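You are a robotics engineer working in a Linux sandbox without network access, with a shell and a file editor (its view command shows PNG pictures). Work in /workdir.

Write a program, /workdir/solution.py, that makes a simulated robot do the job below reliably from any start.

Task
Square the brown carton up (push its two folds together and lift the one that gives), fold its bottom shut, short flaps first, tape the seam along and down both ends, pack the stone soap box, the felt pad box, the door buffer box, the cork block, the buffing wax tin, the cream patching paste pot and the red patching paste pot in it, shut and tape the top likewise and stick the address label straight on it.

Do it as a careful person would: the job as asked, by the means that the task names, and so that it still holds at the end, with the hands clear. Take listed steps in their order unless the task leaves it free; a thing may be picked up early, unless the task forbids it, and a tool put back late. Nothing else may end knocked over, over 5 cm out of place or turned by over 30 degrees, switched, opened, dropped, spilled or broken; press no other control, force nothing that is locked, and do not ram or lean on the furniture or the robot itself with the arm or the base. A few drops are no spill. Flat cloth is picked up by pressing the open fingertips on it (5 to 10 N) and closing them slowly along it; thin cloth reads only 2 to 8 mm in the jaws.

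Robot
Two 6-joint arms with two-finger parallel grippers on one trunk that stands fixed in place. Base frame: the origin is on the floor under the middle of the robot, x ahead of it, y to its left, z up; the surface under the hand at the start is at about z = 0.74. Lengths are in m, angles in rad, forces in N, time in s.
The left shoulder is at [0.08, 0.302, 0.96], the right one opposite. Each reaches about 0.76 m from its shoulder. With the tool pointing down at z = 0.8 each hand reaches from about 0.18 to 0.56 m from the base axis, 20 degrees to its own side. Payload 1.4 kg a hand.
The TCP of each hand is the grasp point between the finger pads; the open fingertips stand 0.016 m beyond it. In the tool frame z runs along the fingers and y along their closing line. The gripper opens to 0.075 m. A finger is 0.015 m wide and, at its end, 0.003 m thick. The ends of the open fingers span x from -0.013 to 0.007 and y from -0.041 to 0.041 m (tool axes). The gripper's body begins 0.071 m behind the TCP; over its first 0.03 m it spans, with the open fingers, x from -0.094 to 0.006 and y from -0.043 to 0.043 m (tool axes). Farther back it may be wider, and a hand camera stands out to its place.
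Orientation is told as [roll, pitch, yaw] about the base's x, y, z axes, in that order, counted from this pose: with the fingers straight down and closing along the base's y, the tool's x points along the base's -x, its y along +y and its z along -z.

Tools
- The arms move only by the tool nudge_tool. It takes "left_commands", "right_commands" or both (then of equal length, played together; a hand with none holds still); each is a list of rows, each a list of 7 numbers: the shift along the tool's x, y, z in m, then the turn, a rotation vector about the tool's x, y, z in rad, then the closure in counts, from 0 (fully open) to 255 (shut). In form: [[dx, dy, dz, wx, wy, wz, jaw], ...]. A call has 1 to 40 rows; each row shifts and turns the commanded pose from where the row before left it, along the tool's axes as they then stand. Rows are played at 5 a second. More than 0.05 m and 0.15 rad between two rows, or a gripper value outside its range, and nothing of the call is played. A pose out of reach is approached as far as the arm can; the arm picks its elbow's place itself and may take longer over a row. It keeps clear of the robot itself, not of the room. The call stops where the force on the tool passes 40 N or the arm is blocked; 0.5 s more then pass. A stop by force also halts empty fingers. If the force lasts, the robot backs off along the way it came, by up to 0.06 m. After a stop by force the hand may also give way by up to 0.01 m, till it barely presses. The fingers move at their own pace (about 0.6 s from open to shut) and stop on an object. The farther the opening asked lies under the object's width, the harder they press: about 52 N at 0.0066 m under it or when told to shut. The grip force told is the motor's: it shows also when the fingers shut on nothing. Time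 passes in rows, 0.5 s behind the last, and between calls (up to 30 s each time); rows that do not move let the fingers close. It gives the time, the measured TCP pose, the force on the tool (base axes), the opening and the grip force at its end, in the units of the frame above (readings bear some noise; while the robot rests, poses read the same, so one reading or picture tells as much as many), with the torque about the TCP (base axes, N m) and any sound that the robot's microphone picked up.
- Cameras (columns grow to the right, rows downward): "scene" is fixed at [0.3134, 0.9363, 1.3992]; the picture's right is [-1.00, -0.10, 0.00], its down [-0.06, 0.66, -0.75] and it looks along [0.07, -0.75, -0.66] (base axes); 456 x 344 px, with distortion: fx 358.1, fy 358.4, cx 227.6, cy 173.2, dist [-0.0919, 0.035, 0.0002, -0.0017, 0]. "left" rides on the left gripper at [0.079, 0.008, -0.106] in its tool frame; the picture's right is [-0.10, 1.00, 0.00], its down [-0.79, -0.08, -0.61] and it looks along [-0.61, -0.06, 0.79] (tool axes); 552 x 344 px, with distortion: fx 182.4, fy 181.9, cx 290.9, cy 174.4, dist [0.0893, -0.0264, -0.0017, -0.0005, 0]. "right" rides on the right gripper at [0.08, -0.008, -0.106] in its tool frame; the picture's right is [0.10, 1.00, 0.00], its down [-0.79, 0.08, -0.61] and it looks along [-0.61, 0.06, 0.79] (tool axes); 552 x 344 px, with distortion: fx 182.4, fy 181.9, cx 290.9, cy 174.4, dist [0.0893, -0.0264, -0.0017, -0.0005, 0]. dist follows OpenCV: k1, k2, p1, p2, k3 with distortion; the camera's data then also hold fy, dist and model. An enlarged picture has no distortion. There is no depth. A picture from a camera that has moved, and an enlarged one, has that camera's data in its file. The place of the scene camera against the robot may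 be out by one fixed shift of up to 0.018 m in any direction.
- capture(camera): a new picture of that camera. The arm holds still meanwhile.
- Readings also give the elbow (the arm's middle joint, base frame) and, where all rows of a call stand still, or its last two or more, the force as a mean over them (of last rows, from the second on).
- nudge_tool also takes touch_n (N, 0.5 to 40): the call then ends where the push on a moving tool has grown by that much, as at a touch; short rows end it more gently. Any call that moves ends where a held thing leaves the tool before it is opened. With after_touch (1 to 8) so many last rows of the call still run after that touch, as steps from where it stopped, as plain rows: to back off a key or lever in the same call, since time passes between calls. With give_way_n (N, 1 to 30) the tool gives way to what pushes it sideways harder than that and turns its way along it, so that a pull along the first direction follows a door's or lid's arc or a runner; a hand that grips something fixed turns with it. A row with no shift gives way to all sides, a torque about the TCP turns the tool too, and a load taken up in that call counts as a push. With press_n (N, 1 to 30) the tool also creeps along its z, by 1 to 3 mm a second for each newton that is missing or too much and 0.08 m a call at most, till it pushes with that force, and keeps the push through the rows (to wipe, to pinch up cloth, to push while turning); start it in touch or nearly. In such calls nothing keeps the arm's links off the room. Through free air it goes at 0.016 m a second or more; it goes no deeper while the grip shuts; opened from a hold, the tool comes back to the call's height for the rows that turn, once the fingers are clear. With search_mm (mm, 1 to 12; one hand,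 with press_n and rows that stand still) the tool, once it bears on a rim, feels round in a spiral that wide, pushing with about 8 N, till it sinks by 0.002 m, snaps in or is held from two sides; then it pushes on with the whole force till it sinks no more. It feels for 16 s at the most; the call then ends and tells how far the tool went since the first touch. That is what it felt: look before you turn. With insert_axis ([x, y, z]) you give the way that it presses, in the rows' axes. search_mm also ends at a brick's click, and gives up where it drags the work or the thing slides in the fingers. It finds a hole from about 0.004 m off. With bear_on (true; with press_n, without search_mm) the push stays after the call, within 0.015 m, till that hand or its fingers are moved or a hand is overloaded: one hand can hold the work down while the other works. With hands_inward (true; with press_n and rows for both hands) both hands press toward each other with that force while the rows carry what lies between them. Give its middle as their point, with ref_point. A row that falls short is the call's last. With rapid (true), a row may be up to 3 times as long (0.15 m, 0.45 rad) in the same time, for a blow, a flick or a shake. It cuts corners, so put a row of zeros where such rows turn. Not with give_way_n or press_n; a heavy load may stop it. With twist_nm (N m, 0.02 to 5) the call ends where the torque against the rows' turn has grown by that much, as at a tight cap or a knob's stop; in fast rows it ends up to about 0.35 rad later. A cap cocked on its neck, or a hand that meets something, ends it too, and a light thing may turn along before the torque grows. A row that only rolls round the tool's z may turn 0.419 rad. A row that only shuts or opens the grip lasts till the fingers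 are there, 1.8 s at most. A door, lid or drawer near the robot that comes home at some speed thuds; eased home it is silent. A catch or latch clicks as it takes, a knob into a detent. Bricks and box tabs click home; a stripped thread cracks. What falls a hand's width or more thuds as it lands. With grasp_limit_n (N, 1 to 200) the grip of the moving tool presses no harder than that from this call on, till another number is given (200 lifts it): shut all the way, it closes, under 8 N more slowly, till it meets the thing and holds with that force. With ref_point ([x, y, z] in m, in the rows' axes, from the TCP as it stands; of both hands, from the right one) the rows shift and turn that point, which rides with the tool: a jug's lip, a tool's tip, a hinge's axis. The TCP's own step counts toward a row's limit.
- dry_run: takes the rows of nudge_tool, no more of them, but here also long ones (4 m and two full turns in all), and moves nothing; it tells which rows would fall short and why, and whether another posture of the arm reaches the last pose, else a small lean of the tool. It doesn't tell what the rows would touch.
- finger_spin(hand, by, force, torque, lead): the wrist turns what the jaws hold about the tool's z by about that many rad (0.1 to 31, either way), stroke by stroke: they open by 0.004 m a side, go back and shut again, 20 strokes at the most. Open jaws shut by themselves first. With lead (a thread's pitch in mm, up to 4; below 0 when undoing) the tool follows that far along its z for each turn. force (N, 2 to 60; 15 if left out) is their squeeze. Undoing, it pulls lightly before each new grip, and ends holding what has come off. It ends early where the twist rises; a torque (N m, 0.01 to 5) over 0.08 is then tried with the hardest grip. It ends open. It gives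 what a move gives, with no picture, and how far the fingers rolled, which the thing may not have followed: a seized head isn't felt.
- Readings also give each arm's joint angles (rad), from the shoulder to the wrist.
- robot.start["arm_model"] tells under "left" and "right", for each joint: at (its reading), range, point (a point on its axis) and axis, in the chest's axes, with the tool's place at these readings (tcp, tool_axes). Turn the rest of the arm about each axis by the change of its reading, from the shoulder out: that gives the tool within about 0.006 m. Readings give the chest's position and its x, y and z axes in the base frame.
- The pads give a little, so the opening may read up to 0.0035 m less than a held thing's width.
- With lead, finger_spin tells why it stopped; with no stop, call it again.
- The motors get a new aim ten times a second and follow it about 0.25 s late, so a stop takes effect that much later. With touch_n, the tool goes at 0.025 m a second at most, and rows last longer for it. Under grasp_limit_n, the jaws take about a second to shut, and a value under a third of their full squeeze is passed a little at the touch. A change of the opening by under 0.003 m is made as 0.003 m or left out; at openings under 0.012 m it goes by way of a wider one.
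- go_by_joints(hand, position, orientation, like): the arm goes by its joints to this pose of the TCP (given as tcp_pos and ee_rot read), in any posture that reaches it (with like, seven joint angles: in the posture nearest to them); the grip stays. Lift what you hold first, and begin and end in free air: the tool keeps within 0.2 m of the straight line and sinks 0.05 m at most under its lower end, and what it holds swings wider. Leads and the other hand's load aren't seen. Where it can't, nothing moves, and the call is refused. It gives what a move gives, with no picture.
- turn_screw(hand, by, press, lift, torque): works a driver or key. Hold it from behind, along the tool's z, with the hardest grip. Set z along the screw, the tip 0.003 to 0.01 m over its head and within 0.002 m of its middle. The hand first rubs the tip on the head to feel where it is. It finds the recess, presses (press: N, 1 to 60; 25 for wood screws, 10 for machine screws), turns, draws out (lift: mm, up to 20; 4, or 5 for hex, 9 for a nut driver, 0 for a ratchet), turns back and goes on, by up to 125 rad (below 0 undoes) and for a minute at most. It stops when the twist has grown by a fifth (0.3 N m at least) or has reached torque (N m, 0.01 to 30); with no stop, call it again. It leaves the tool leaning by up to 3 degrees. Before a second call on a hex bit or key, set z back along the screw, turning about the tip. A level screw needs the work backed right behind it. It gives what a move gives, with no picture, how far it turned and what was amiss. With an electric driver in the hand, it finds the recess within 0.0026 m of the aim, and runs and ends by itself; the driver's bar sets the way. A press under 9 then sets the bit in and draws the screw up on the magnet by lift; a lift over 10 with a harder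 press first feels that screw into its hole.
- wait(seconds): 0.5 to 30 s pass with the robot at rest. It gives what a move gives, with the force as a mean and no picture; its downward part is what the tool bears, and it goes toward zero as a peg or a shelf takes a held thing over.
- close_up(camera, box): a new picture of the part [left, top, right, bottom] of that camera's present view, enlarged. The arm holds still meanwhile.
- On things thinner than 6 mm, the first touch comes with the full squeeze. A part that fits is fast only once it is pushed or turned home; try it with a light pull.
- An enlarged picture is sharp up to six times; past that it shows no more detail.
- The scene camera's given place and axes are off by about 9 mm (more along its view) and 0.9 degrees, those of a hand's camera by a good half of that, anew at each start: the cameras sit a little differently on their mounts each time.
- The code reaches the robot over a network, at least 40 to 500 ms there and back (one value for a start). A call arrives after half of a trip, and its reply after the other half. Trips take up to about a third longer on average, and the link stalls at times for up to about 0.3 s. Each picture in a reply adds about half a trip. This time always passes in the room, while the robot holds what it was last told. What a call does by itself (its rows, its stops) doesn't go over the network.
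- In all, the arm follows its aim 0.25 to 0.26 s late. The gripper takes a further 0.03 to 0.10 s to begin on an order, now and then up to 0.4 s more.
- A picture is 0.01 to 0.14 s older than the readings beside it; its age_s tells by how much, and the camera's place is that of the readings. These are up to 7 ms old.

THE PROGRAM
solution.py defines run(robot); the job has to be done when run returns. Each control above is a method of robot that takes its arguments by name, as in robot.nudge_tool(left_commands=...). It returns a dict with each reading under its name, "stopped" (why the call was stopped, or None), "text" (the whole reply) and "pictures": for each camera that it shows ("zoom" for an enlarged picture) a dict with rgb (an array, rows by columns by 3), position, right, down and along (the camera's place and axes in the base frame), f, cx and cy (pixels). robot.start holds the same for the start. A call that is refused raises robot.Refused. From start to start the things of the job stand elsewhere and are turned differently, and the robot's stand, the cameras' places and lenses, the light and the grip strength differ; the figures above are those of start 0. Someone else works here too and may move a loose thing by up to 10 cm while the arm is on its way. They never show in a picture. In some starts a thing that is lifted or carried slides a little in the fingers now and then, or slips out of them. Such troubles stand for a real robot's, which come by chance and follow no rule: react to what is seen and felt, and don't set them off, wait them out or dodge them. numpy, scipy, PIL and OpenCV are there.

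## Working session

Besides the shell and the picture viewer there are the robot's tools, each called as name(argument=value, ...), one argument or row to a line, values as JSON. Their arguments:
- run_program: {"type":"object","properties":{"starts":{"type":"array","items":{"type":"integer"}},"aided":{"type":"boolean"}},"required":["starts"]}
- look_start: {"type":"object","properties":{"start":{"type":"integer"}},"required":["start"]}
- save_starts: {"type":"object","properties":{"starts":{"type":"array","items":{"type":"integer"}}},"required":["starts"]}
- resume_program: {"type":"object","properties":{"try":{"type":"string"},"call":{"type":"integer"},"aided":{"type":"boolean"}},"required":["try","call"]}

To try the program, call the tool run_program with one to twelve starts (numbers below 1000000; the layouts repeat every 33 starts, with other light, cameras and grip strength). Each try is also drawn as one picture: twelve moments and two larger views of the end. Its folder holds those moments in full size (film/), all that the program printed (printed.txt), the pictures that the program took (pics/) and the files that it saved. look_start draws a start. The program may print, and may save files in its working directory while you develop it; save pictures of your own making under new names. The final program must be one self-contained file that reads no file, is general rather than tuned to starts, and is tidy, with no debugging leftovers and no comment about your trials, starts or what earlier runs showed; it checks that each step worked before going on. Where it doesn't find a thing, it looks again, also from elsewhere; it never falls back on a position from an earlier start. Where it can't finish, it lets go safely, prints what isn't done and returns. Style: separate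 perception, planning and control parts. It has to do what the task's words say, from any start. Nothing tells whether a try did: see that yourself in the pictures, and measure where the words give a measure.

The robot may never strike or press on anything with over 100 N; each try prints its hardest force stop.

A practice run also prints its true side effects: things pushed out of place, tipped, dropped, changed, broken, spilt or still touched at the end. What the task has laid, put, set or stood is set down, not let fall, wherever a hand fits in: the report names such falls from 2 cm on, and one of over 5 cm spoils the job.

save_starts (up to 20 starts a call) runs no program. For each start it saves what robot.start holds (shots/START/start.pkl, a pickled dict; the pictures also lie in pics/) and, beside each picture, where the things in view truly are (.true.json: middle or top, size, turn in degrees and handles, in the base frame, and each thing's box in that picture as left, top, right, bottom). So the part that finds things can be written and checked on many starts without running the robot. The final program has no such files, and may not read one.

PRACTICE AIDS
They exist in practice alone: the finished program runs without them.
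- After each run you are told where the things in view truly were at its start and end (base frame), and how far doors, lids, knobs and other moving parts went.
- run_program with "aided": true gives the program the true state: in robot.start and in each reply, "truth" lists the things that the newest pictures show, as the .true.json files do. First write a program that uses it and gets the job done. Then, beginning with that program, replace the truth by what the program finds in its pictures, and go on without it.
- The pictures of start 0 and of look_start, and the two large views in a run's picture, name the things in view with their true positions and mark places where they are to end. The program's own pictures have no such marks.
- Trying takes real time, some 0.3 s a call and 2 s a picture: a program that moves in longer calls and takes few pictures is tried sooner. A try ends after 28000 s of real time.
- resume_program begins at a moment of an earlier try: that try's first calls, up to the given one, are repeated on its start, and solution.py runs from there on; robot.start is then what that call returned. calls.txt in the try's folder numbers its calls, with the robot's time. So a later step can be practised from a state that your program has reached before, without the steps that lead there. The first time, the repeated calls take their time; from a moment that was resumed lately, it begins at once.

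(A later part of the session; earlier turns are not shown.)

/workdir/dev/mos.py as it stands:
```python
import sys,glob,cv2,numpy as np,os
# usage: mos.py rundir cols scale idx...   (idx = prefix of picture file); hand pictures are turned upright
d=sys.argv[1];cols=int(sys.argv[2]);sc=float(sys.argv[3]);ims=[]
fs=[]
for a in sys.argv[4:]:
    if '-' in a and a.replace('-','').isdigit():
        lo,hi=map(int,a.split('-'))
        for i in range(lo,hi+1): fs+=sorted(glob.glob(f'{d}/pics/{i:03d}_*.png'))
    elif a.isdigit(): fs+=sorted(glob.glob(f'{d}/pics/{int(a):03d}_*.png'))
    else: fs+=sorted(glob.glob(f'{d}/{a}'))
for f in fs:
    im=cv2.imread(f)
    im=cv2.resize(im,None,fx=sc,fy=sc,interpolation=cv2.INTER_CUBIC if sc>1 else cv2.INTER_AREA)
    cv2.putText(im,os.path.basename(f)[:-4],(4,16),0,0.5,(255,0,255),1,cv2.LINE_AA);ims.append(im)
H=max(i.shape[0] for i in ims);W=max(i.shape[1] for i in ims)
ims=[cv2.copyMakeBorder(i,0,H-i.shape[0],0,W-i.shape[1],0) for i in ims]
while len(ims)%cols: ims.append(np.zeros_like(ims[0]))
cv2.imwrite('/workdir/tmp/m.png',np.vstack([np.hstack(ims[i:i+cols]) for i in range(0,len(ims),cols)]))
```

```bash
cd /workdir; d=$(ls -d runs/* | tail -1); cut -c1-150 $d/log.txt; python3 dev/mos.py $d 4 0.8 'v/*.png'
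```

```text
   carton held bw=85 lbf=0 ltf=0 lw=95 rbf=0 rw=95 ([0.476, 0.016, 0.747], -92.0, 3)
#40 a75 t=63.9 rt=3.9 r p=[ 0.474 -0.12   0.907] e=[ 2. -0. -0.] re=[ 0.3 -0.1 -0.2] F=[9.4, 0.8, 2.4] w=0.035 g=0.2
   carton  bw=110 lbf=0 ltf=0 lw=70 rbf=0 rw=70 ([0.476, 0.017, 0.742], -92.0, 0)
#41 a60 t=65.7 rt=3.0 r p=[ 0.472 -0.158  0.887] e=[ 1. -1. -5.] re=[-0.3  0.2 -0.1] F=[8.6, 1.7, 0.7] w=0.035 g=0.1
   carton  bw=126 lbf=0 ltf=0 lw=54 rbf=0 rw=54 ([0.476, 0.018, 0.742], -93.0, 0)
#42 a45 t=67.5 rt=2.1 r p=[ 0.47  -0.189  0.868] e=[-0.  0. -0.] re=[-0.2  0.  -0.1] F=[-0.5, 0.2, 2.2] w=0.035 g=0.0
   carton  bw=134 lbf=0 ltf=0 lw=46 rbf=0 rw=46 ([0.476, 0.018, 0.742], -93.0, 0)
#43 a30 t=69.3 rt=3.0 r p=[ 0.47  -0.214  0.837] e=[ 1. -0.  2.] re=[-0.2 -0.2 -0. ] F=[0.0, -0.2, 3.1] w=0.035 g=0.2
   carton  bw=146 lbf=0 ltf=0 lw=34 rbf=0 rw=34 ([0.476, 0.018, 0.742], -93.0, 0)
#44 a45 t=71.1 rt=2.2 r p=[ 0.469 -0.182  0.852] e=[-1. -1. -7.] re=[-0.1  0.9 -0. ] F=[1.6, -1.2, -3.1] w=0.035 g=0.4
   carton  bw=140 lbf=0 ltf=0 lw=40 rbf=0 rtf=0 rw=40 ([0.476, 0.018, 0.742], -93.0, 0)
#45 a60 t=72.7 rt=2.0 r p=[ 0.47  -0.156  0.876] e=[-1. -5. -5.] re=[-0.8  0.7  0.2] F=[0.8, -1.7, -2.4] w=0.0352 g=1.4
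   carton  bw=126 lbf=0 ltf=0 lw=54 rbf=0 rtf=0 rw=54 ([0.476, 0.018, 0.742], -92.0, 0)
#46 a75 t=74.3 rt=2.9 r p=[ 0.471 -0.122  0.895] e=[-1. -6. -0.] re=[-0.6  0.5 -0.2] F=[-7.0, -4.2, -0.1] w=0.0354 g=2.5
   carton  bw=111 lbf=0 ltf=0 lw=69 rbf=0 rtf=0 rw=69 ([0.476, 0.017, 0.742], -92.0, 0)
#47 a90 t=75.9 rt=2.4 r p=[ 0.473 -0.083  0.905] e=[-1. -3.  5.] re=[-0.3 -0.2  0.2] F=[-10.2, -4.7, 0.3] w=0.0352 g=0.9
   carton  bw=94 lbf=0 ltf=0 lw=86 rbf=0 rw=86 ([0.477, 0.017, 0.743], -92.0, 1)
  !! limit left 11 [0.   0.   0.   0.04 0.   0.  ]
  !! limit left 12 [0.   0.   0.   0.15 0.   0.  ]
  !! limit left 13 [0.   0.   0.   0.15 0.   0.  ]
#48 left away t=79.3 rt=5.2 l p=[0.448 0.308 0.908] e=[ 28.   8. -12.] re=[ 2.5 -8.2  0.3] F=[-8.0, -4.3, -1.5] w=0.0 g=39.4
#48 left away t=79.3 rt=5.2 r p=[ 0.473 -0.083  0.905] e=[-0. -3.  5.] re=[-0.2 -0.1 -0. ] F=[-10.2, -3.3, 0.6] w=0.0352 g=0.4
   carton  bbf=0 btf=0 bw=95 lbf=0 ltf=0 lw=86 rbf=0 rtf=-0 rw=85 ([0.477, 0.018, 0.742], -92.0, 0)
#49 a100 t=81.0 rt=2.8 r p=[ 0.474 -0.057  0.906] e=[-0. -1. 12.] re=[ 0.3 -0.4 -0.2] F=[-8.8, -5.1, 2.8] w=0.0352 g=1.3
   carton  bbf=0 btf=0 bw=87 lbf=0 ltf=0 lw=86 rbf=0 rtf=-0 rw=93 ([0.478, 0.024, 0.742], -92.0, 0)
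#50 a110 t=82.4 rt=2.3 r p=[ 0.475 -0.031  0.901] e=[ 0.  2. 14.] re=[ 1.  -0.6  0.1] F=[-7.7, -4.4, 2.1] w=0.0352 g=1.3
   carton  bbf=0 btf=0 bw=76 rbf=0 rtf=-0 rw=104 ([0.478, 0.024, 0.742], -92.0, 0)
#51 a120 t=83.8 rt=2.2 r p=[ 0.476 -0.007  0.892] e=[ 0.  4. 14.] re=[ 1.6 -0.8  0.1] F=[-3.8, -3.3, 2.9] w=0.0352 g=0.0
   carton  bbf=0 btf=0 bw=64 rbf=0 rtf=-0 rw=116 ([0.478, 0.024, 0.742], -92.0, 0)
#52 a130 t=85.2 rt=2.4 r p=[0.478 0.014 0.877] e=[ 1.  5. 14.] re=[ 1.9 -0.7  0.1] F=[-10.6, -4.3, 0.5] w=0.0352 g=0.5
   carton  bbf=0 btf=0 bw=53 rbf=0 rtf=-0 rw=127 ([0.478, 0.024, 0.742], -92.0, 0)
#55 a120 t=87.1 rt=2.8 r p=[ 0.479 -0.001  0.887] e=[ 3.  2. -4.] re=[ 1.1  0.1 -0. ] F=[2.1, 1.8, -1.4] w=0.035 g=0.1
   carton  bbf=0 btf=0 bw=59 rbf=0 rtf=-0 rw=121 ([0.478, 0.024, 0.742], -92.0, 0)
#56 a105 t=88.9 rt=2.8 r p=[ 0.477 -0.039  0.902] e=[ 2.  1. -5.] re=[ 0.4  0.3 -0.2] F=[10.7, 3.7, 2.0] w=0.035 g=0.4
   carton  bbf=0 btf=0 bw=75 rbf=0 rtf=-0 rw=105 ([0.478, 0.024, 0.742], -92.0, 0)
#57 a90 t=90.8 rt=2.2 r p=[ 0.475 -0.079  0.906] e=[ 2.  1. -6.] re=[ 0.2  0.3 -0. ] F=[9.9, 2.1, 1.1] w=0.035 g=0.1
   carton  bbf=0 btf=0 bw=91 rbf=0 rtf=-0 rw=89 ([0.478, 0.024, 0.742], -92.0, 0)
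#58 a75 t=92.6 rt=2.6 r p=[ 0.472 -0.12   0.9  ] e=[-0. -0. -7.] re=[-0.5  0.4 -0.1] F=[10.9, 1.6, 1.3] w=0.035 g=0.0
   carton  bbf=0 btf=0 bw=110 rbf=0 rtf=-0 rw=71 ([0.478, 0.024, 0.742], -92.0, 0)
#59 a60 t=94.4 rt=2.2 r p=[ 0.47  -0.158  0.885] e=[-1. -1. -6.] re=[-0.1  0.4 -0.2] F=[7.7, 1.0, -0.6] w=0.035 g=0.1
   carton  bbf=0 btf=0 bw=120 rbf=0 rtf=-0 rw=60 ([0.478, 0.024, 0.742], -92.0, 0)
   carton  bbf=0 btf=0 bw=120 rbf=0 rtf=-0 rw=60 ([0.478, 0.024, 0.742], -92.0, 0)
```

View /workdir/tmp/m.png

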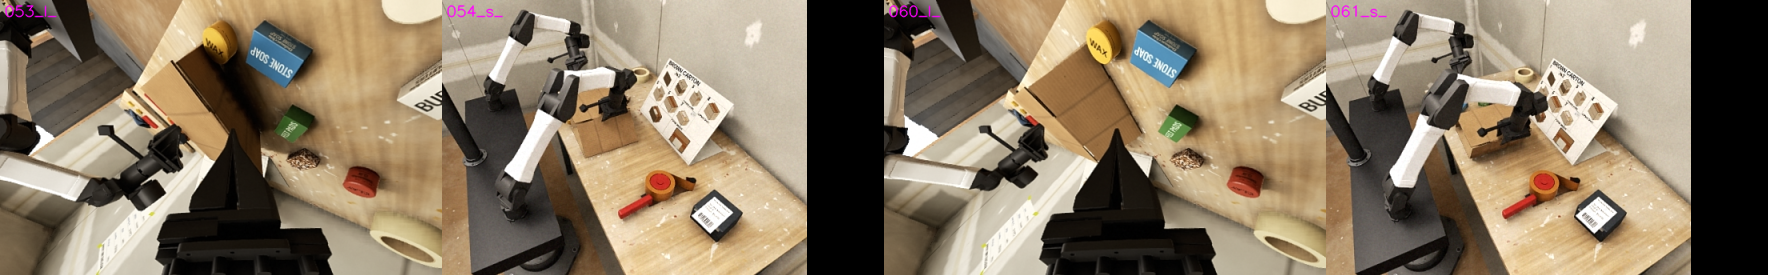

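```bash
cd /workdir; ls; ls dev runs; cat dev/ctl1.py; cat dev/kin.py; cat solution.py
```

```text
dev
pics
runs
shots
solution.py
start0
tmp
dev:
__pycache__
calib_fit.py
calib_study.py
cam0.py
ctl0.py
ctl1.py
kin.py
mos.py
servo_fit.py

runs:
003_start8
004_start0
005_start0
005_start17
005_start9
006_start9
007_start9
008_start9
009_start9
010_start9
import time, pickle, json, os, sys
from cam0 import *
np.set_printoptions(precision=4,suppress=True,linewidth=200)
HANDS=('left','right')
FRIC=np.radians([0.25,0.8,0.75,0.6,0.62,0.55])
def ori(yaw=0,pitch=0,roll=0,spin=0):
    """degrees; pitch>0 points the fingers along the heading, roll>0 to its left"""
    y,p,r,s=np.radians([yaw,pitch,roll,spin])
    return rot(Z,y)@rot(Y,-p)@rot(X,r)@rot(Z,s)@DOWN
def aim(z,x):
    z=unit(z);x=unit(np.asarray(x,float)-z*(z@np.asarray(x,float)));return np.c_[x,np.cross(z,x),z]
def jawc(w): return int(np.clip(round(255*(1-w/0.075)),0,255))
_log=[None]
def log(*a):
    if _log[0] is None: _log[0]=open('log.txt','a')
    print(*a,file=_log[0],flush=True)
def slerp(a,b,t): return a[0]+(b[0]-a[0])*t,Rot.from_rotvec(rotvec(b[1]@a[1].T)*t).as_matrix()@a[1]
class Rig:
    def __init__(s,robot,fit=None,state=None):
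        s.robot=robot; s.r=robot.start; s.n=0; s.dt=0; s.T={}; s.note(s.r); s.user={}
        if state is not None:
            s.__dict__.update(state); s.r=dict(state['r']); return
        x=pickle.load(open(fit,'rb'))[0]
        s.off={h:np.radians(x[18*k:18*k+6]) for k,h in enumerate(HANDS)}
        s.comp={h:np.radians(x[18*k+12:18*k+18]) for k,h in enumerate(HANDS)}
        s.mount={}
        for k,h in enumerate(HANDS):
            v=View(s.r['pictures'][h]);R=from_rpy(s.r[h+'_ee_rot'])
            s.mount[h]=(np.array([0.0795,0.0076*SIDE[h],-0.1062])+x[18*k+6:18*k+9]*1e-3,Rot.from_rotvec(np.radians(x[18*k+9:18*k+12])).as_matrix()@R.T@v.R)
        s.raw={h:(np.array(s.r[h+'_tcp_pos']),from_rpy(s.r[h+'_ee_rot'])) for h in HANDS}
        s.cmd={h:s.pose(h) for h in HANDS}
        s.dir={h:np.zeros(6) for h in HANDS}; s.bias={h:np.zeros(6) for h in HANDS}
        s.jaw={h:0 for h in HANDS}
    def ckpt(s,name):
        st={k:v for k,v in s.__dict__.items() if k!='robot'};st['r']={k:v for k,v in s.r.items() if k!='pictures'}
        pickle.dump(st,open(f'ck_{name}.pkl','wb'));print('CKPT',name,'call',s.n,'t',s.r['clock'])
    def note(s,r):
        for t in r.get('truth',[]): s.T[t['name'].replace('brown carton ','')]=dict(t,n=s.n)
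    def q(s,h):
        q=joints_for(h,np.array(s.r[h+'_tcp_pos']),from_rpy(s.r[h+'_ee_rot']))[0]
        q=(q+np.delete(s.r[h+'_joint angles'],2))/2
        return q+s.off[h]+s.comp[h]*gravity_torques(h,q)
    def pose(s,h): return arm_chain(h,s.q(h))[4:6]
    def call(s,name,**k):
        t=time.time(); r=getattr(s.robot,name)(**k); s.n+=1
        if 'left_tcp_pos' in r: s.r=r
        s.note(r); s.dt=time.time()-t
        return r
    def show(s,tag,hands=HANDS):
        for h in hands:
            p,R=s.pose(h);cp,cR=s.cmd[h]
            log(f"#{s.n} {tag} t={s.r['clock']} rt={s.dt:.1f} {h[0]} p={p.round(3)} e={((p-cp)*1000).round(0)} re={np.degrees(rotvec(R@cR.T)).round(1)} F={s.r[h+'_wrist_force']} w={s.r[h+'_gripper_width']} g={s.r[h+'_grasp_force']}"+(f" STOP={s.r['stopped']}" if s.r['stopped'] else ''))
        for k,v in s.r.items():
            if k not in ('text','pictures','truth','stopped','clock','arm_model') and not k.startswith(('left_','right_','chest')) and 'allow a turn' not in k: log('    ',k,':',v)
    def carton(s,tag=''):
        o=[]
        for k,t in s.T.items():
            if t['n']>=s.n-2 and ('flap' in k or 'wall' in k): o.append(f"{''.join(w[0] for w in k.split())}={t['now']:.0f}")
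        t=s.T.get('brown carton');i=s.T.get('inside')
        log('   carton',tag,' '.join(sorted(o)),(t['centre'],t['yaw'],t['tilt']) if t and t['n']>=s.n-2 else '')
    def follow(s,paths,**k):
        n=max(len(v) for v in paths.values())
        for i0 in range(0,n,40):
            a={}
            for h,path in paths.items():
                rows=[];p0,R0=s.raw[h];qp=joints_for(h,*s.cmd[h])[0]
                for i in range(i0,min(n,i0+40)):
                    w=path[min(i,len(path)-1)]
                    if len(w)>2 and w[2] is not None: s.jaw[h]=w[2]
                    q=joints_for(h,w[0],w[1])[0]
                    s.dir[h]=np.clip(s.dir[h]+(q-qp)/0.003,-1,1);qp=q
                    qr=q-s.off[h]-s.comp[h]*gravity_torques(h,q)+s.dir[h]*FRIC+s.bias[h]
                    qc=np.clip(qr,LIMITS[:,0]+.012,LIMITS[:,1]-.012)
                    if np.abs(qc-qr).max()>0.02: log('  !! limit',h,i,(qr-qc).round(2))
                    p,R=arm_chain(h,qc)[4:6]
                    d=R0.T@(p-p0);v=rotvec(R0.T@R)
                    d*=min(1,0.0495/(np.linalg.norm(d)+1e-9));v*=min(1,0.149/(np.linalg.norm(v)+1e-9))
                    rows.append([*map(float,d),*map(float,v),int(s.jaw[h])]);p0,R0=p0+R0@d,R0@Rot.from_rotvec(v).as_matrix()
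                a[h+'_commands']=rows;s.raw[h]=(p0,R0);s.cmd[h]=(w[0],w[1])
            r=s.call('nudge_tool',**a,**k)
            if r['stopped']:
                log('  STOPPED',r['stopped'])
                for h in paths:
                    s.raw[h]=(np.array(s.r[h+'_tcp_pos']),from_rpy(s.r[h+'_ee_rot']));s.cmd[h]=s.pose(h);s.dir[h]*=0;s.bias[h]*=0
                break
        return r
    def settle(s,hands=HANDS,n=2,tol=0.002):
        for i in range(n):
            hs=[h for h in hands if np.linalg.norm(s.pose(h)[0]-s.cmd[h][0])>tol]
            if not hs: break
            for h in hs:
                e=joints_for(h,*s.cmd[h])[0]-s.q(h)
                big=np.abs(e)>0.002
                same=np.sign(e)*s.dir[h]>0.9
                s.bias[h]+=np.where(big&same,0.8*e,0)
                s.dir[h]=np.where(big,np.sign(e),s.dir[h])
            s.follow({h:[s.cmd[h]]*2 for h in hs})
    def line(s,a,b,n): return [slerp(a,b,t) for t in np.arange(1,n+1)/n]
    def go(s,left=None,right=None,step=0.03,turn=0.11,jaw=None,free=False,**k):
        g={h:v for h,v in (('left',left),('right',right)) if v is not None}
        g={h:(np.array(v[0],float),s.cmd[h][1] if v[1] is None else v[1]) for h,v in g.items()}
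        n=max(max(int(np.ceil(np.linalg.norm(v[0]-s.cmd[h][0])/step)),int(np.ceil(np.linalg.norm(rotvec(v[1]@s.cmd[h][1].T))/turn)),1) for h,v in g.items())
        if jaw is not None:
            for h in g: s.jaw[h]=jaw[h] if isinstance(jaw,dict) else jaw
        paths={h:s.line(s.cmd[h],v,n)+[v] for h,v in g.items()}
        if free:
            for h in g: s.bias[h]*=0
        r=s.follow(paths,**k)
        if free: s.settle(list(g))
        return r
    def rel(s,h,d,**k): return s.go(**{h:(s.cmd[h][0]+d,None)},**k)
    def grip(s,h,jaw,**k):
        s.jaw[h]=jaw
        return s.follow({h:[s.cmd[h]]*3},**k)
    def view(s,c,pic):
        v=View(pic)
        if c in HANDS:
            p,R=s.pose(c);v.p=p+R@s.mount[c][0];v.R=R@s.mount[c][1]
        return v
    def keep(s,v,name):
        os.makedirs('v',exist_ok=True);cv2.imwrite(f'v/{s.n:03d}_{name}.png',v.rgb[...,::-1])
        pickle.dump((v,{h:s.pose(h) for h in HANDS},s.T),open(f'v/{s.n:03d}_{name}.pkl','wb'))
    def cap(s,c,name=''):
        v=s.view(c,s.call('capture',camera=c)['pictures'][c]);s.keep(v,c[0]+'_'+name);return v
    def zoom(s,c,P,rad,name=''):
        v=s.view(c,s.robot.start['pictures'][c]) if c in s.robot.start.get('pictures',{}) else s.view(c,s.user['pic_'+c])
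        u=v.project(P);k=v.K[0,0]*rad/np.linalg.norm(np.asarray(P)-v.p)
        W=456 if c=='scene' else 552
        box=[max(0,u[0]-k),max(0,u[1]-k*.75),min(W,u[0]+k),min(344,u[1]+k*.75)]
        v=s.view(c,s.call('close_up',camera=c,box=[int(b) for b in box])['pictures']['zoom']);s.keep(v,c[0]+'z_'+name);return v
def start(robot,run=None,ck=None):
    if ck: return Rig(robot,state=pickle.load(open(f'/workdir/runs/{ck}','rb')))
    g=Rig(robot,fit=f'/workdir/runs/{run}/fit.pkl')
    for c in ('left','right','scene'): g.user['pic_'+c]={k:v for k,v in robot.start['pictures'][c].items() if k!='rgb'}
    return g
def frame(g):
    t=g.T['brown carton'];c=np.array(t['centre']);c[2]=0.74;a=t['yaw']+90
    return c,a,rot(Z,np.radians(a))@Y,rot(Z,np.radians(a))@X
tip=lambda p,R:(p-R@[0,0,0.016],R)
import numpy as np
from scipy.spatial.transform import Rotation as Rot

X, Y, Z = np.eye(3)
DOWN = np.diag([-1.0, 1.0, -1.0])
SIDE = {'left': 1.0, 'right': -1.0}
LIMITS = np.array([[-2.583, 3.019], [-1.535, 2.059], [0.035, 3.054], [-1.535, 1.535], [0.035, 3.106], [-2.059, 2.059]])
UPPER, FORE, FORE_RISE = 0.264, float(np.hypot(0.245, 0.06)), float(np.arctan2(0.06, 0.245))
WRIST, HAND = 0.074, np.array([0.044, 0.0, 0.1663])


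def rot(axis, angle):
    return Rot.from_rotvec(np.asarray(axis, float) * angle).as_matrix()


def rotvec(R):
    return Rot.from_matrix(R).as_rotvec()


def unit(v):
    v = np.asarray(v, float)
    return v / np.linalg.norm(v)


def wrap(a):
    return (a + np.pi) % (2 * np.pi) - np.pi


def from_rpy(rpy):
    return Rot.from_euler('xyz', rpy).as_matrix() @ DOWN


def to_rpy(R):
    return Rot.from_matrix(R @ DOWN).as_euler('xyz')


def arm_chain(hand, q):
    """Shoulder, elbow, wrist, wrist centre, TCP, tool axes and the joints' axes."""
    s = SIDE[hand]
    R0 = rot(Z, -s * q[0])
    shoulder = np.array([0.06, 0.3 * s, 0.96]) + R0 @ [0.02, 0, 0]
    R1 = R0 @ rot(Y, q[1])
    elbow = shoulder + R1 @ [0, 0, UPPER]
    R2 = R1 @ rot(Y, q[2] - np.pi / 2)
    wrist = elbow + R2 @ [0.245, 0, 0.06]
    R3 = R2 @ rot(Y, q[3])
    centre = wrist + R3 @ [WRIST, 0, 0]
    R4 = R3 @ rot(Z, s * (q[4] - np.pi / 2))
    R = R4 @ rot(X, -s * q[5]) @ np.array([[0, 0, 1.0], [0, 1, 0], [-1, 0, 0]])
    axes = np.array([-s * Z, R0[:, 1], R0[:, 1], R0[:, 1], s * R3[:, 2], -s * R4[:, 0]])
    return shoulder, elbow, wrist, centre, centre + R @ HAND, R, axes


def joints_for(hand, p, R):
    """Elbow-up joint angles for a tool pose and the least margin to a limit (negative: out of reach)."""
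    s = SIDE[hand]
    c = p - R @ HAND - np.array([0.06, 0.3 * s, 0.96])
    yaw = np.arctan2(c[1], c[0])
    L = rot(Z, -yaw) @ R
    z = L[:, 2]
    swing = np.arcsin(np.clip(z[1], -1, 1))
    pitch = np.arctan2(-z[2], z[0])
    if pitch < -np.pi / 2:
        pitch += 2 * np.pi
    M = (rot(Y, pitch) @ rot(Z, swing)).T @ L
    roll = np.arctan2(M[2, 1], M[1, 1])
    r = np.hypot(c[0], c[1]) - 0.02 - WRIST * np.cos(pitch)
    h = c[2] + WRIST * np.sin(pitch)
    d = np.hypot(r, h)
    slack = UPPER + FORE - d
    d = np.clip(d, 0.03, UPPER + FORE - 1e-6)
    q1 = np.arctan2(r, h) - np.arccos((UPPER ** 2 + d * d - FORE ** 2) / (2 * UPPER * d))
    q2 = np.pi - np.arccos((UPPER ** 2 + FORE ** 2 - d * d) / (2 * UPPER * FORE)) + FORE_RISE
    q = np.array([-s * yaw, q1, q2, pitch - q1 - q2 + np.pi / 2, np.pi / 2 + s * swing, -s * roll])
    margin = min(np.min(q - LIMITS[:, 0]), np.min(LIMITS[:, 1] - q), slack * 10)
    return q, margin


def gravity_torques(hand, q):
    """Rough weight moment about each joint (N m), which bends the arm a little."""
    shoulder, elbow, wrist, centre, _, R, axes = arm_chain(hand, q)
    pivots = [shoulder, shoulder, elbow, wrist, centre, centre]
    masses = [(1, 1.47, (shoulder + elbow) / 2), (2, 0.98, (elbow + wrist) / 2), (3, 0.47, (wrist + centre) / 2),
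              (4, 0.4, centre + R[:, 2] * 0.02), (5, 0.7, centre + R @ [0.01, 0, 0.09])]
    out = np.zeros(6)
    for j in range(1, 6):
        arm = sum(m * (c - pivots[j]) for k, m, c in masses if k >= j)
        out[j] = 9.81 * (arm[0] * axes[j][1] - arm[1] * axes[j][0])
    return out
import sys; sys.path.insert(0,'/workdir/dev')
from ctl1 import *
def run(robot):
    g=start(robot,ck='009_start9/ck_up.pkl')
    c,a,l,f=frame(g)
    RL=ori(a,0,-25);RR=ori(a,0,25)
    w=0.035
    hinge=c-l*0.11
    p0=g.cmd['right'][0]
    def arc(an,dr=0):
        an_=np.radians(an);e=-l*np.cos(an_)+Z*np.sin(an_)
        return (hinge+e*(0.15+dr)+Z*0.018+l*0.012,RR)
    g.call('wait',seconds=15);g.carton('held')
    for an in (75,60,45,30):
        g.go(right=arc(an,0.005),step=.01);g.show(f'a{an}',['right']);g.carton()
    for an in (45,60,75,90):
        g.go(right=arc(an,-0.008),step=.01);g.show(f'a{an}',['right']);g.carton()
    g.go(left=([0.42,0.3,0.92],ori(-20,10,-45)),step=.02);g.show('left away');g.carton()
    for an in (100,110,120,130):
        g.go(right=arc(an,-0.012),step=.01);g.show(f'a{an}',['right']);g.carton()
    g.cap('left');g.cap('scene')
    g.ckpt('130')
    for an in (120,105,90,75,60):
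        g.go(right=arc(an,0.004),step=.01);g.show(f'a{an}',['right']);g.carton()
    g.cap('left');g.cap('scene')
    g.call('wait',seconds=5);g.carton()
```

```bash
cd /workdir; cat dev/cam0.py; cat dev/mos.py; cat dev/calib_study.py; cat dev/calib_fit.py
```

```text
import cv2, numpy as np
from kin import *
class View:
    def __init__(s,pic):
        s.rgb=pic.get('rgb'); s.p=np.array(pic['position'],float)
        R=np.array([pic['right'],pic['down'],pic['along']],float).T
        u,_,v=np.linalg.svd(R); s.R=u@v
        s.K=np.array([[pic['f'],0,pic['cx']],[0,pic.get('fy',pic['f']),pic['cy']],[0,0,1.]])
        s.D=np.array(pic.get('dist',np.zeros(5)),float)
    def project(s,P,p=None,R=None):
        p=s.p if p is None else p; R=s.R if R is None else R
        c=(np.asarray(P,float)-p)@R
        z=np.maximum(c[...,2],1e-4);x=c[...,0]/z;y=c[...,1]/z
        r2=np.minimum(x*x+y*y,3.6);k1,k2,p1,p2,k3=s.D
        g=1+r2*(k1+r2*(k2+r2*k3))
        u=x*g+2*p1*x*y+p2*(r2+2*x*x);v=y*g+p1*(r2+2*y*y)+2*p2*x*y
        return np.stack([s.K[0,0]*u+s.K[0,2],s.K[1,1]*v+s.K[1,2]],-1)
    def local(s,uv):
        uv=np.asarray(uv,float).reshape(-1,1,2)
        n=cv2.undistortPointsIter(uv,s.K,s.D,None,None,(3,30,1e-8)).reshape(-1,2)
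        return np.c_[n,np.ones(len(n))]
    def onplane(s,uv,z):
        d=s.local(uv)@s.R.T
        return s.p+d*((z-s.p[2])/d[:,2])[:,None]
    def ortho(s,z,x0,x1,y0,y1,res,img=None,interp=cv2.INTER_LINEAR):
        """x up, y left"""
        xs=x1-np.arange(int((x1-x0)/res))*res; ys=y1-np.arange(int((y1-y0)/res))*res
        P=np.stack([*np.meshgrid(xs,ys,indexing='ij'),np.full((len(xs),len(ys)),z)],-1)
        uv=s.project(P).astype(np.float32)
        uv[((P-s.p)@s.R[:,2])<0.01]=-10
        return cv2.remap(s.rgb if img is None else img,uv[...,0],uv[...,1],interp)
def load(d,n):
    import glob,json
    f=[x for x in glob.glob(f'{d}/pics/{n:03d}_*.png')][0]
    pic=json.load(open(f[:-4]+'.json'));pic['rgb']=cv2.imread(f)[...,::-1].copy()
    return View(pic)
import sys,glob,cv2,numpy as np,os
# usage: mos.py rundir cols scale idx...   (idx = prefix of picture file); hand pictures are turned upright
d=sys.argv[1];cols=int(sys.argv[2]);sc=float(sys.argv[3]);ims=[]
fs=[]
for a in sys.argv[4:]:
    if '-' in a and a.replace('-','').isdigit():
        lo,hi=map(int,a.split('-'))
        for i in range(lo,hi+1): fs+=sorted(glob.glob(f'{d}/pics/{i:03d}_*.png'))
    elif a.isdigit(): fs+=sorted(glob.glob(f'{d}/pics/{int(a):03d}_*.png'))
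    else: fs+=sorted(glob.glob(f'{d}/{a}'))
for f in fs:
    im=cv2.imread(f)
    im=cv2.resize(im,None,fx=sc,fy=sc,interpolation=cv2.INTER_CUBIC if sc>1 else cv2.INTER_AREA)
    cv2.putText(im,os.path.basename(f)[:-4],(4,16),0,0.5,(255,0,255),1,cv2.LINE_AA);ims.append(im)
H=max(i.shape[0] for i in ims);W=max(i.shape[1] for i in ims)
ims=[cv2.copyMakeBorder(i,0,H-i.shape[0],0,W-i.shape[1],0) for i in ims]
while len(ims)%cols: ims.append(np.zeros_like(ims[0]))
cv2.imwrite('/workdir/tmp/m.png',np.vstack([np.hstack(ims[i:i+cols]) for i in range(0,len(ims),cols)]))
import pickle,sys,itertools
from cam0 import *
from scipy.optimize import least_squares
from scipy.sparse import lil_matrix
np.set_printoptions(precision=2,suppress=True,linewidth=170)
d=sys.argv[1]
start,shots=pickle.load(open(d+'/shots.pkl','rb'))
X0,X1,Y0,Y1,RES=0.2,0.85,-0.75,0.75,0.001
sift=cv2.SIFT_create(contrastThreshold=0.015)
V=[];F=[]
for h,pic,r,cmd in shots:
    v=View(pic);V.append(v)
    hsv=cv2.cvtColor(v.rgb,cv2.COLOR_RGB2HSV)
    m=(cv2.GaussianBlur(v.rgb.max(2),(0,0),1)>110).astype(np.uint8)*255
    m=cv2.erode(m,np.ones((7,7),np.uint8),borderValue=0)
    o=v.ortho(0.74,X0,X1,Y0,Y1,RES,interp=cv2.INTER_CUBIC);mo=v.ortho(0.74,X0,X1,Y0,Y1,RES,m)
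    xs=X1-np.arange(o.shape[0])*RES;ys=Y1-np.arange(o.shape[1])*RES
    dist=np.hypot(xs[:,None]-v.p[0],ys[None]-v.p[1])
    mo[dist>1.3*(v.p[2]-.74)]=0
    for t in start['truth']:
        if 'centre' in t:
            rad=0.05 if 'carton' not in t['name'] else 0.1
            if 'gun' in t['name']: rad=0.0
            cv2.circle(mo,(int((Y1-t['centre'][1])/RES),int((X1-t['centre'][0])/RES)),int(rad/RES),0,-1)
    kp,de=sift.detectAndCompute(o[...,2].copy(),(mo>200).astype(np.uint8))
    kp=[k for k in kp if k.size<20]
    for k in kp: k.angle=0
    kp=list({k.pt:k for k in kp}.values())
    kp,de=sift.compute(o[...,2].copy(),kp)
    P=np.array([[X1-k.pt[1]*RES,Y1-k.pt[0]*RES,0.74] for k in kp]).reshape(-1,3)
    F.append((P,de,v.local(v.project(P)) if len(P) else None))
M=[]
for i,j in itertools.combinations(range(len(V)),2):
    if len(F[i][0])<10 or len(F[j][0])<10: continue
    D=np.linalg.norm(F[i][0][:,None]-F[j][0][None],axis=2)
    a,b=F[i][1],F[j][1]
    E=np.sqrt(np.maximum((a*a).sum(1)[:,None]+(b*b).sum(1)[None]-2*a@b.T,0));E[D>0.07]=1e4
    o=np.argsort(E,1);ii=np.arange(len(E))
    ok=(E[ii,o[:,0]]<0.75*E[ii,o[:,1]])&(E[ii,o[:,0]]<280)
    if ok.sum()<12: continue
    a,b=ii[ok],o[ok,0]
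    H,inl=cv2.findHomography(F[i][0][a,:2],F[j][0][b,:2],cv2.RANSAC,0.0012)
    if H is None or inl.sum()<12: continue
    inl=inl.ravel()>0
    sel=np.random.permutation(inl.sum())[:25]
    M.append((i,j,F[i][2][a[inl]][sel],F[j][2][b[inl]][sel]))
print(len(M),'pairs',np.bincount([m[0] for m in M]+[m[1] for m in M],minlength=len(V)))
pickle.dump((M,[(h,View({k:v for k,v in pic.items() if k!='rgb'}),r,cmd) for h,pic,r,cmd in shots],start),open(d+'/matches.pkl','wb'))
import pickle,sys
from cam0 import *
from scipy.optimize import least_squares
from scipy.sparse import lil_matrix
np.set_printoptions(precision=2,suppress=True,linewidth=170)
def grav(h,q):
    sh,el,wr,ce,tcp,R,ax=arm_chain(h,q)
    piv=[sh,sh,el,wr,ce,ce]
    ms=[(1,1.47,(sh+el)/2),(2,0.98,(el+wr)/2),(3,.47,(wr+ce)/2),(4,.4,ce+R[:,2]*.02),(5,.7,ce+R[:,2]*.09+R[:,0]*0.01)]
    return np.array([sum(np.cross(c-piv[j],[0,0,-9.81*m])@ax[j] for k,m,c in ms if k>=j) for j in range(6)])
def fit(d,sig_eps=0.5,use_g=True):
    M,S,start=pickle.load(open(d+'/matches.pkl','rb'))
    n=len(S);Q=[];E=[];G=[];H=[]
    for h,v,r,cmd in S:
        p=np.array(r[h+'_tcp_pos']);R=from_rpy(r[h+'_ee_rot'])
        q=np.delete(r[h+'_joint angles'],2);Q.append(q);E.append((R.T@(v.p-p),R.T@v.R));G.append(grav(h,q));H.append(int(h=='right'))
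    Em=[(np.mean([E[i][0] for i in range(n) if H[i]==k],0),Rot.from_matrix([E[i][1] for i in range(n) if H[i]==k]).mean().as_matrix()) for k in (0,1)]
    def poses(x):
        out=[]
        for i in range(n):
            a=x[18*H[i]:18*H[i]+18]
            q=Q[i]+np.radians(a[:6]+a[12:18]*G[i]+x[36+6*i:42+6*i])
            c=arm_chain(S[i][0],q)
            out.append((c[4]+c[5]@(Em[H[i]][0]+a[6:9]*1e-3),c[5]@Rot.from_rotvec(np.radians(a[9:12])).as_matrix()@Em[H[i]][1],c))
        return out
    def res(x):
        T=poses(x);r=[]
        for i,j,a,b in M:
            da=a@T[i][1].T;db=b@T[j][1].T
            r.append(((T[i][0]+da*((.74-T[i][0][2])/da[:,2:]))-(T[j][0]+db*((.74-T[j][0][2])/db[:,2:])))[:,:2].ravel()/0.0007)
        pr=np.r_[[4]*6,[4]*3,[.5]*3,[2 if use_g else 1e-3]*6]
        return np.concatenate(r+[x[:18]/pr,x[18:36]/pr,x[36:]/sig_eps])
    N=36+6*n;m=sum(2*len(a[2]) for a in M)
    J=lil_matrix((m+N,N),dtype=int);k=0
    for i,j,a,b in M:
        for t in (i,j): J[k:k+2*len(a),36+6*t:42+6*t]=1;J[k:k+2*len(a),18*H[t]:18*H[t]+18]=1
        k+=2*len(a)
    for t in range(N): J[m+t,t]=1
    from scipy.optimize._numdiff import approx_derivative,group_columns
    grp=group_columns(J)
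    x=np.zeros(N)
    for it in range(8):
        r=res(x);A=approx_derivative(res,x,'2-point',abs_step=1e-4,sparsity=(J,grp)).toarray()
        w=np.ones(len(r))
        if it>1: w[:m]=1/np.sqrt(1+r[:m]**2)
        A=A*w[:,None];x-=np.linalg.solve(A.T@A,A.T@(r*w))
    r=res(x);sd=np.sqrt(np.diag(np.linalg.inv(A.T@A)))
    print(d,'median res mm',np.median(np.abs(r[:m]))*.7)
    T=poses(x)
    for k in (0,1):
        a=x[18*k:18*k+18];print(' off',a[:6],'cam mm',a[6:9],'deg',a[9:12],'comp',a[12:]);a=sd[18*k:18*k+18];print('   sd',a[:6],a[6:9],a[9:12],a[12:])
        idx=[i for i in range(n) if H[i]==k]
        eps=x[36:].reshape(-1,6)[idx];print('   eps sd',eps.std(0))
        dp=np.array([T[i][2][4]-arm_chain(S[i][0],Q[i])[4] for i in idx])*1e3
        dr=np.degrees([rotvec(T[i][2][5]@arm_chain(S[i][0],Q[i])[5].T) for i in idx])
        print('   tcp err',dp.mean(0),dp.std(0),'rot',dr.mean(0),dr.std(0))
    return x,T,S,Q,G,H
if __name__=='__main__':
    for s in (0,9,17):
        o=fit(f'../runs/005_start{s}');pickle.dump(o,open(f'../runs/005_start{s}/fit.pkl','wb'))
```

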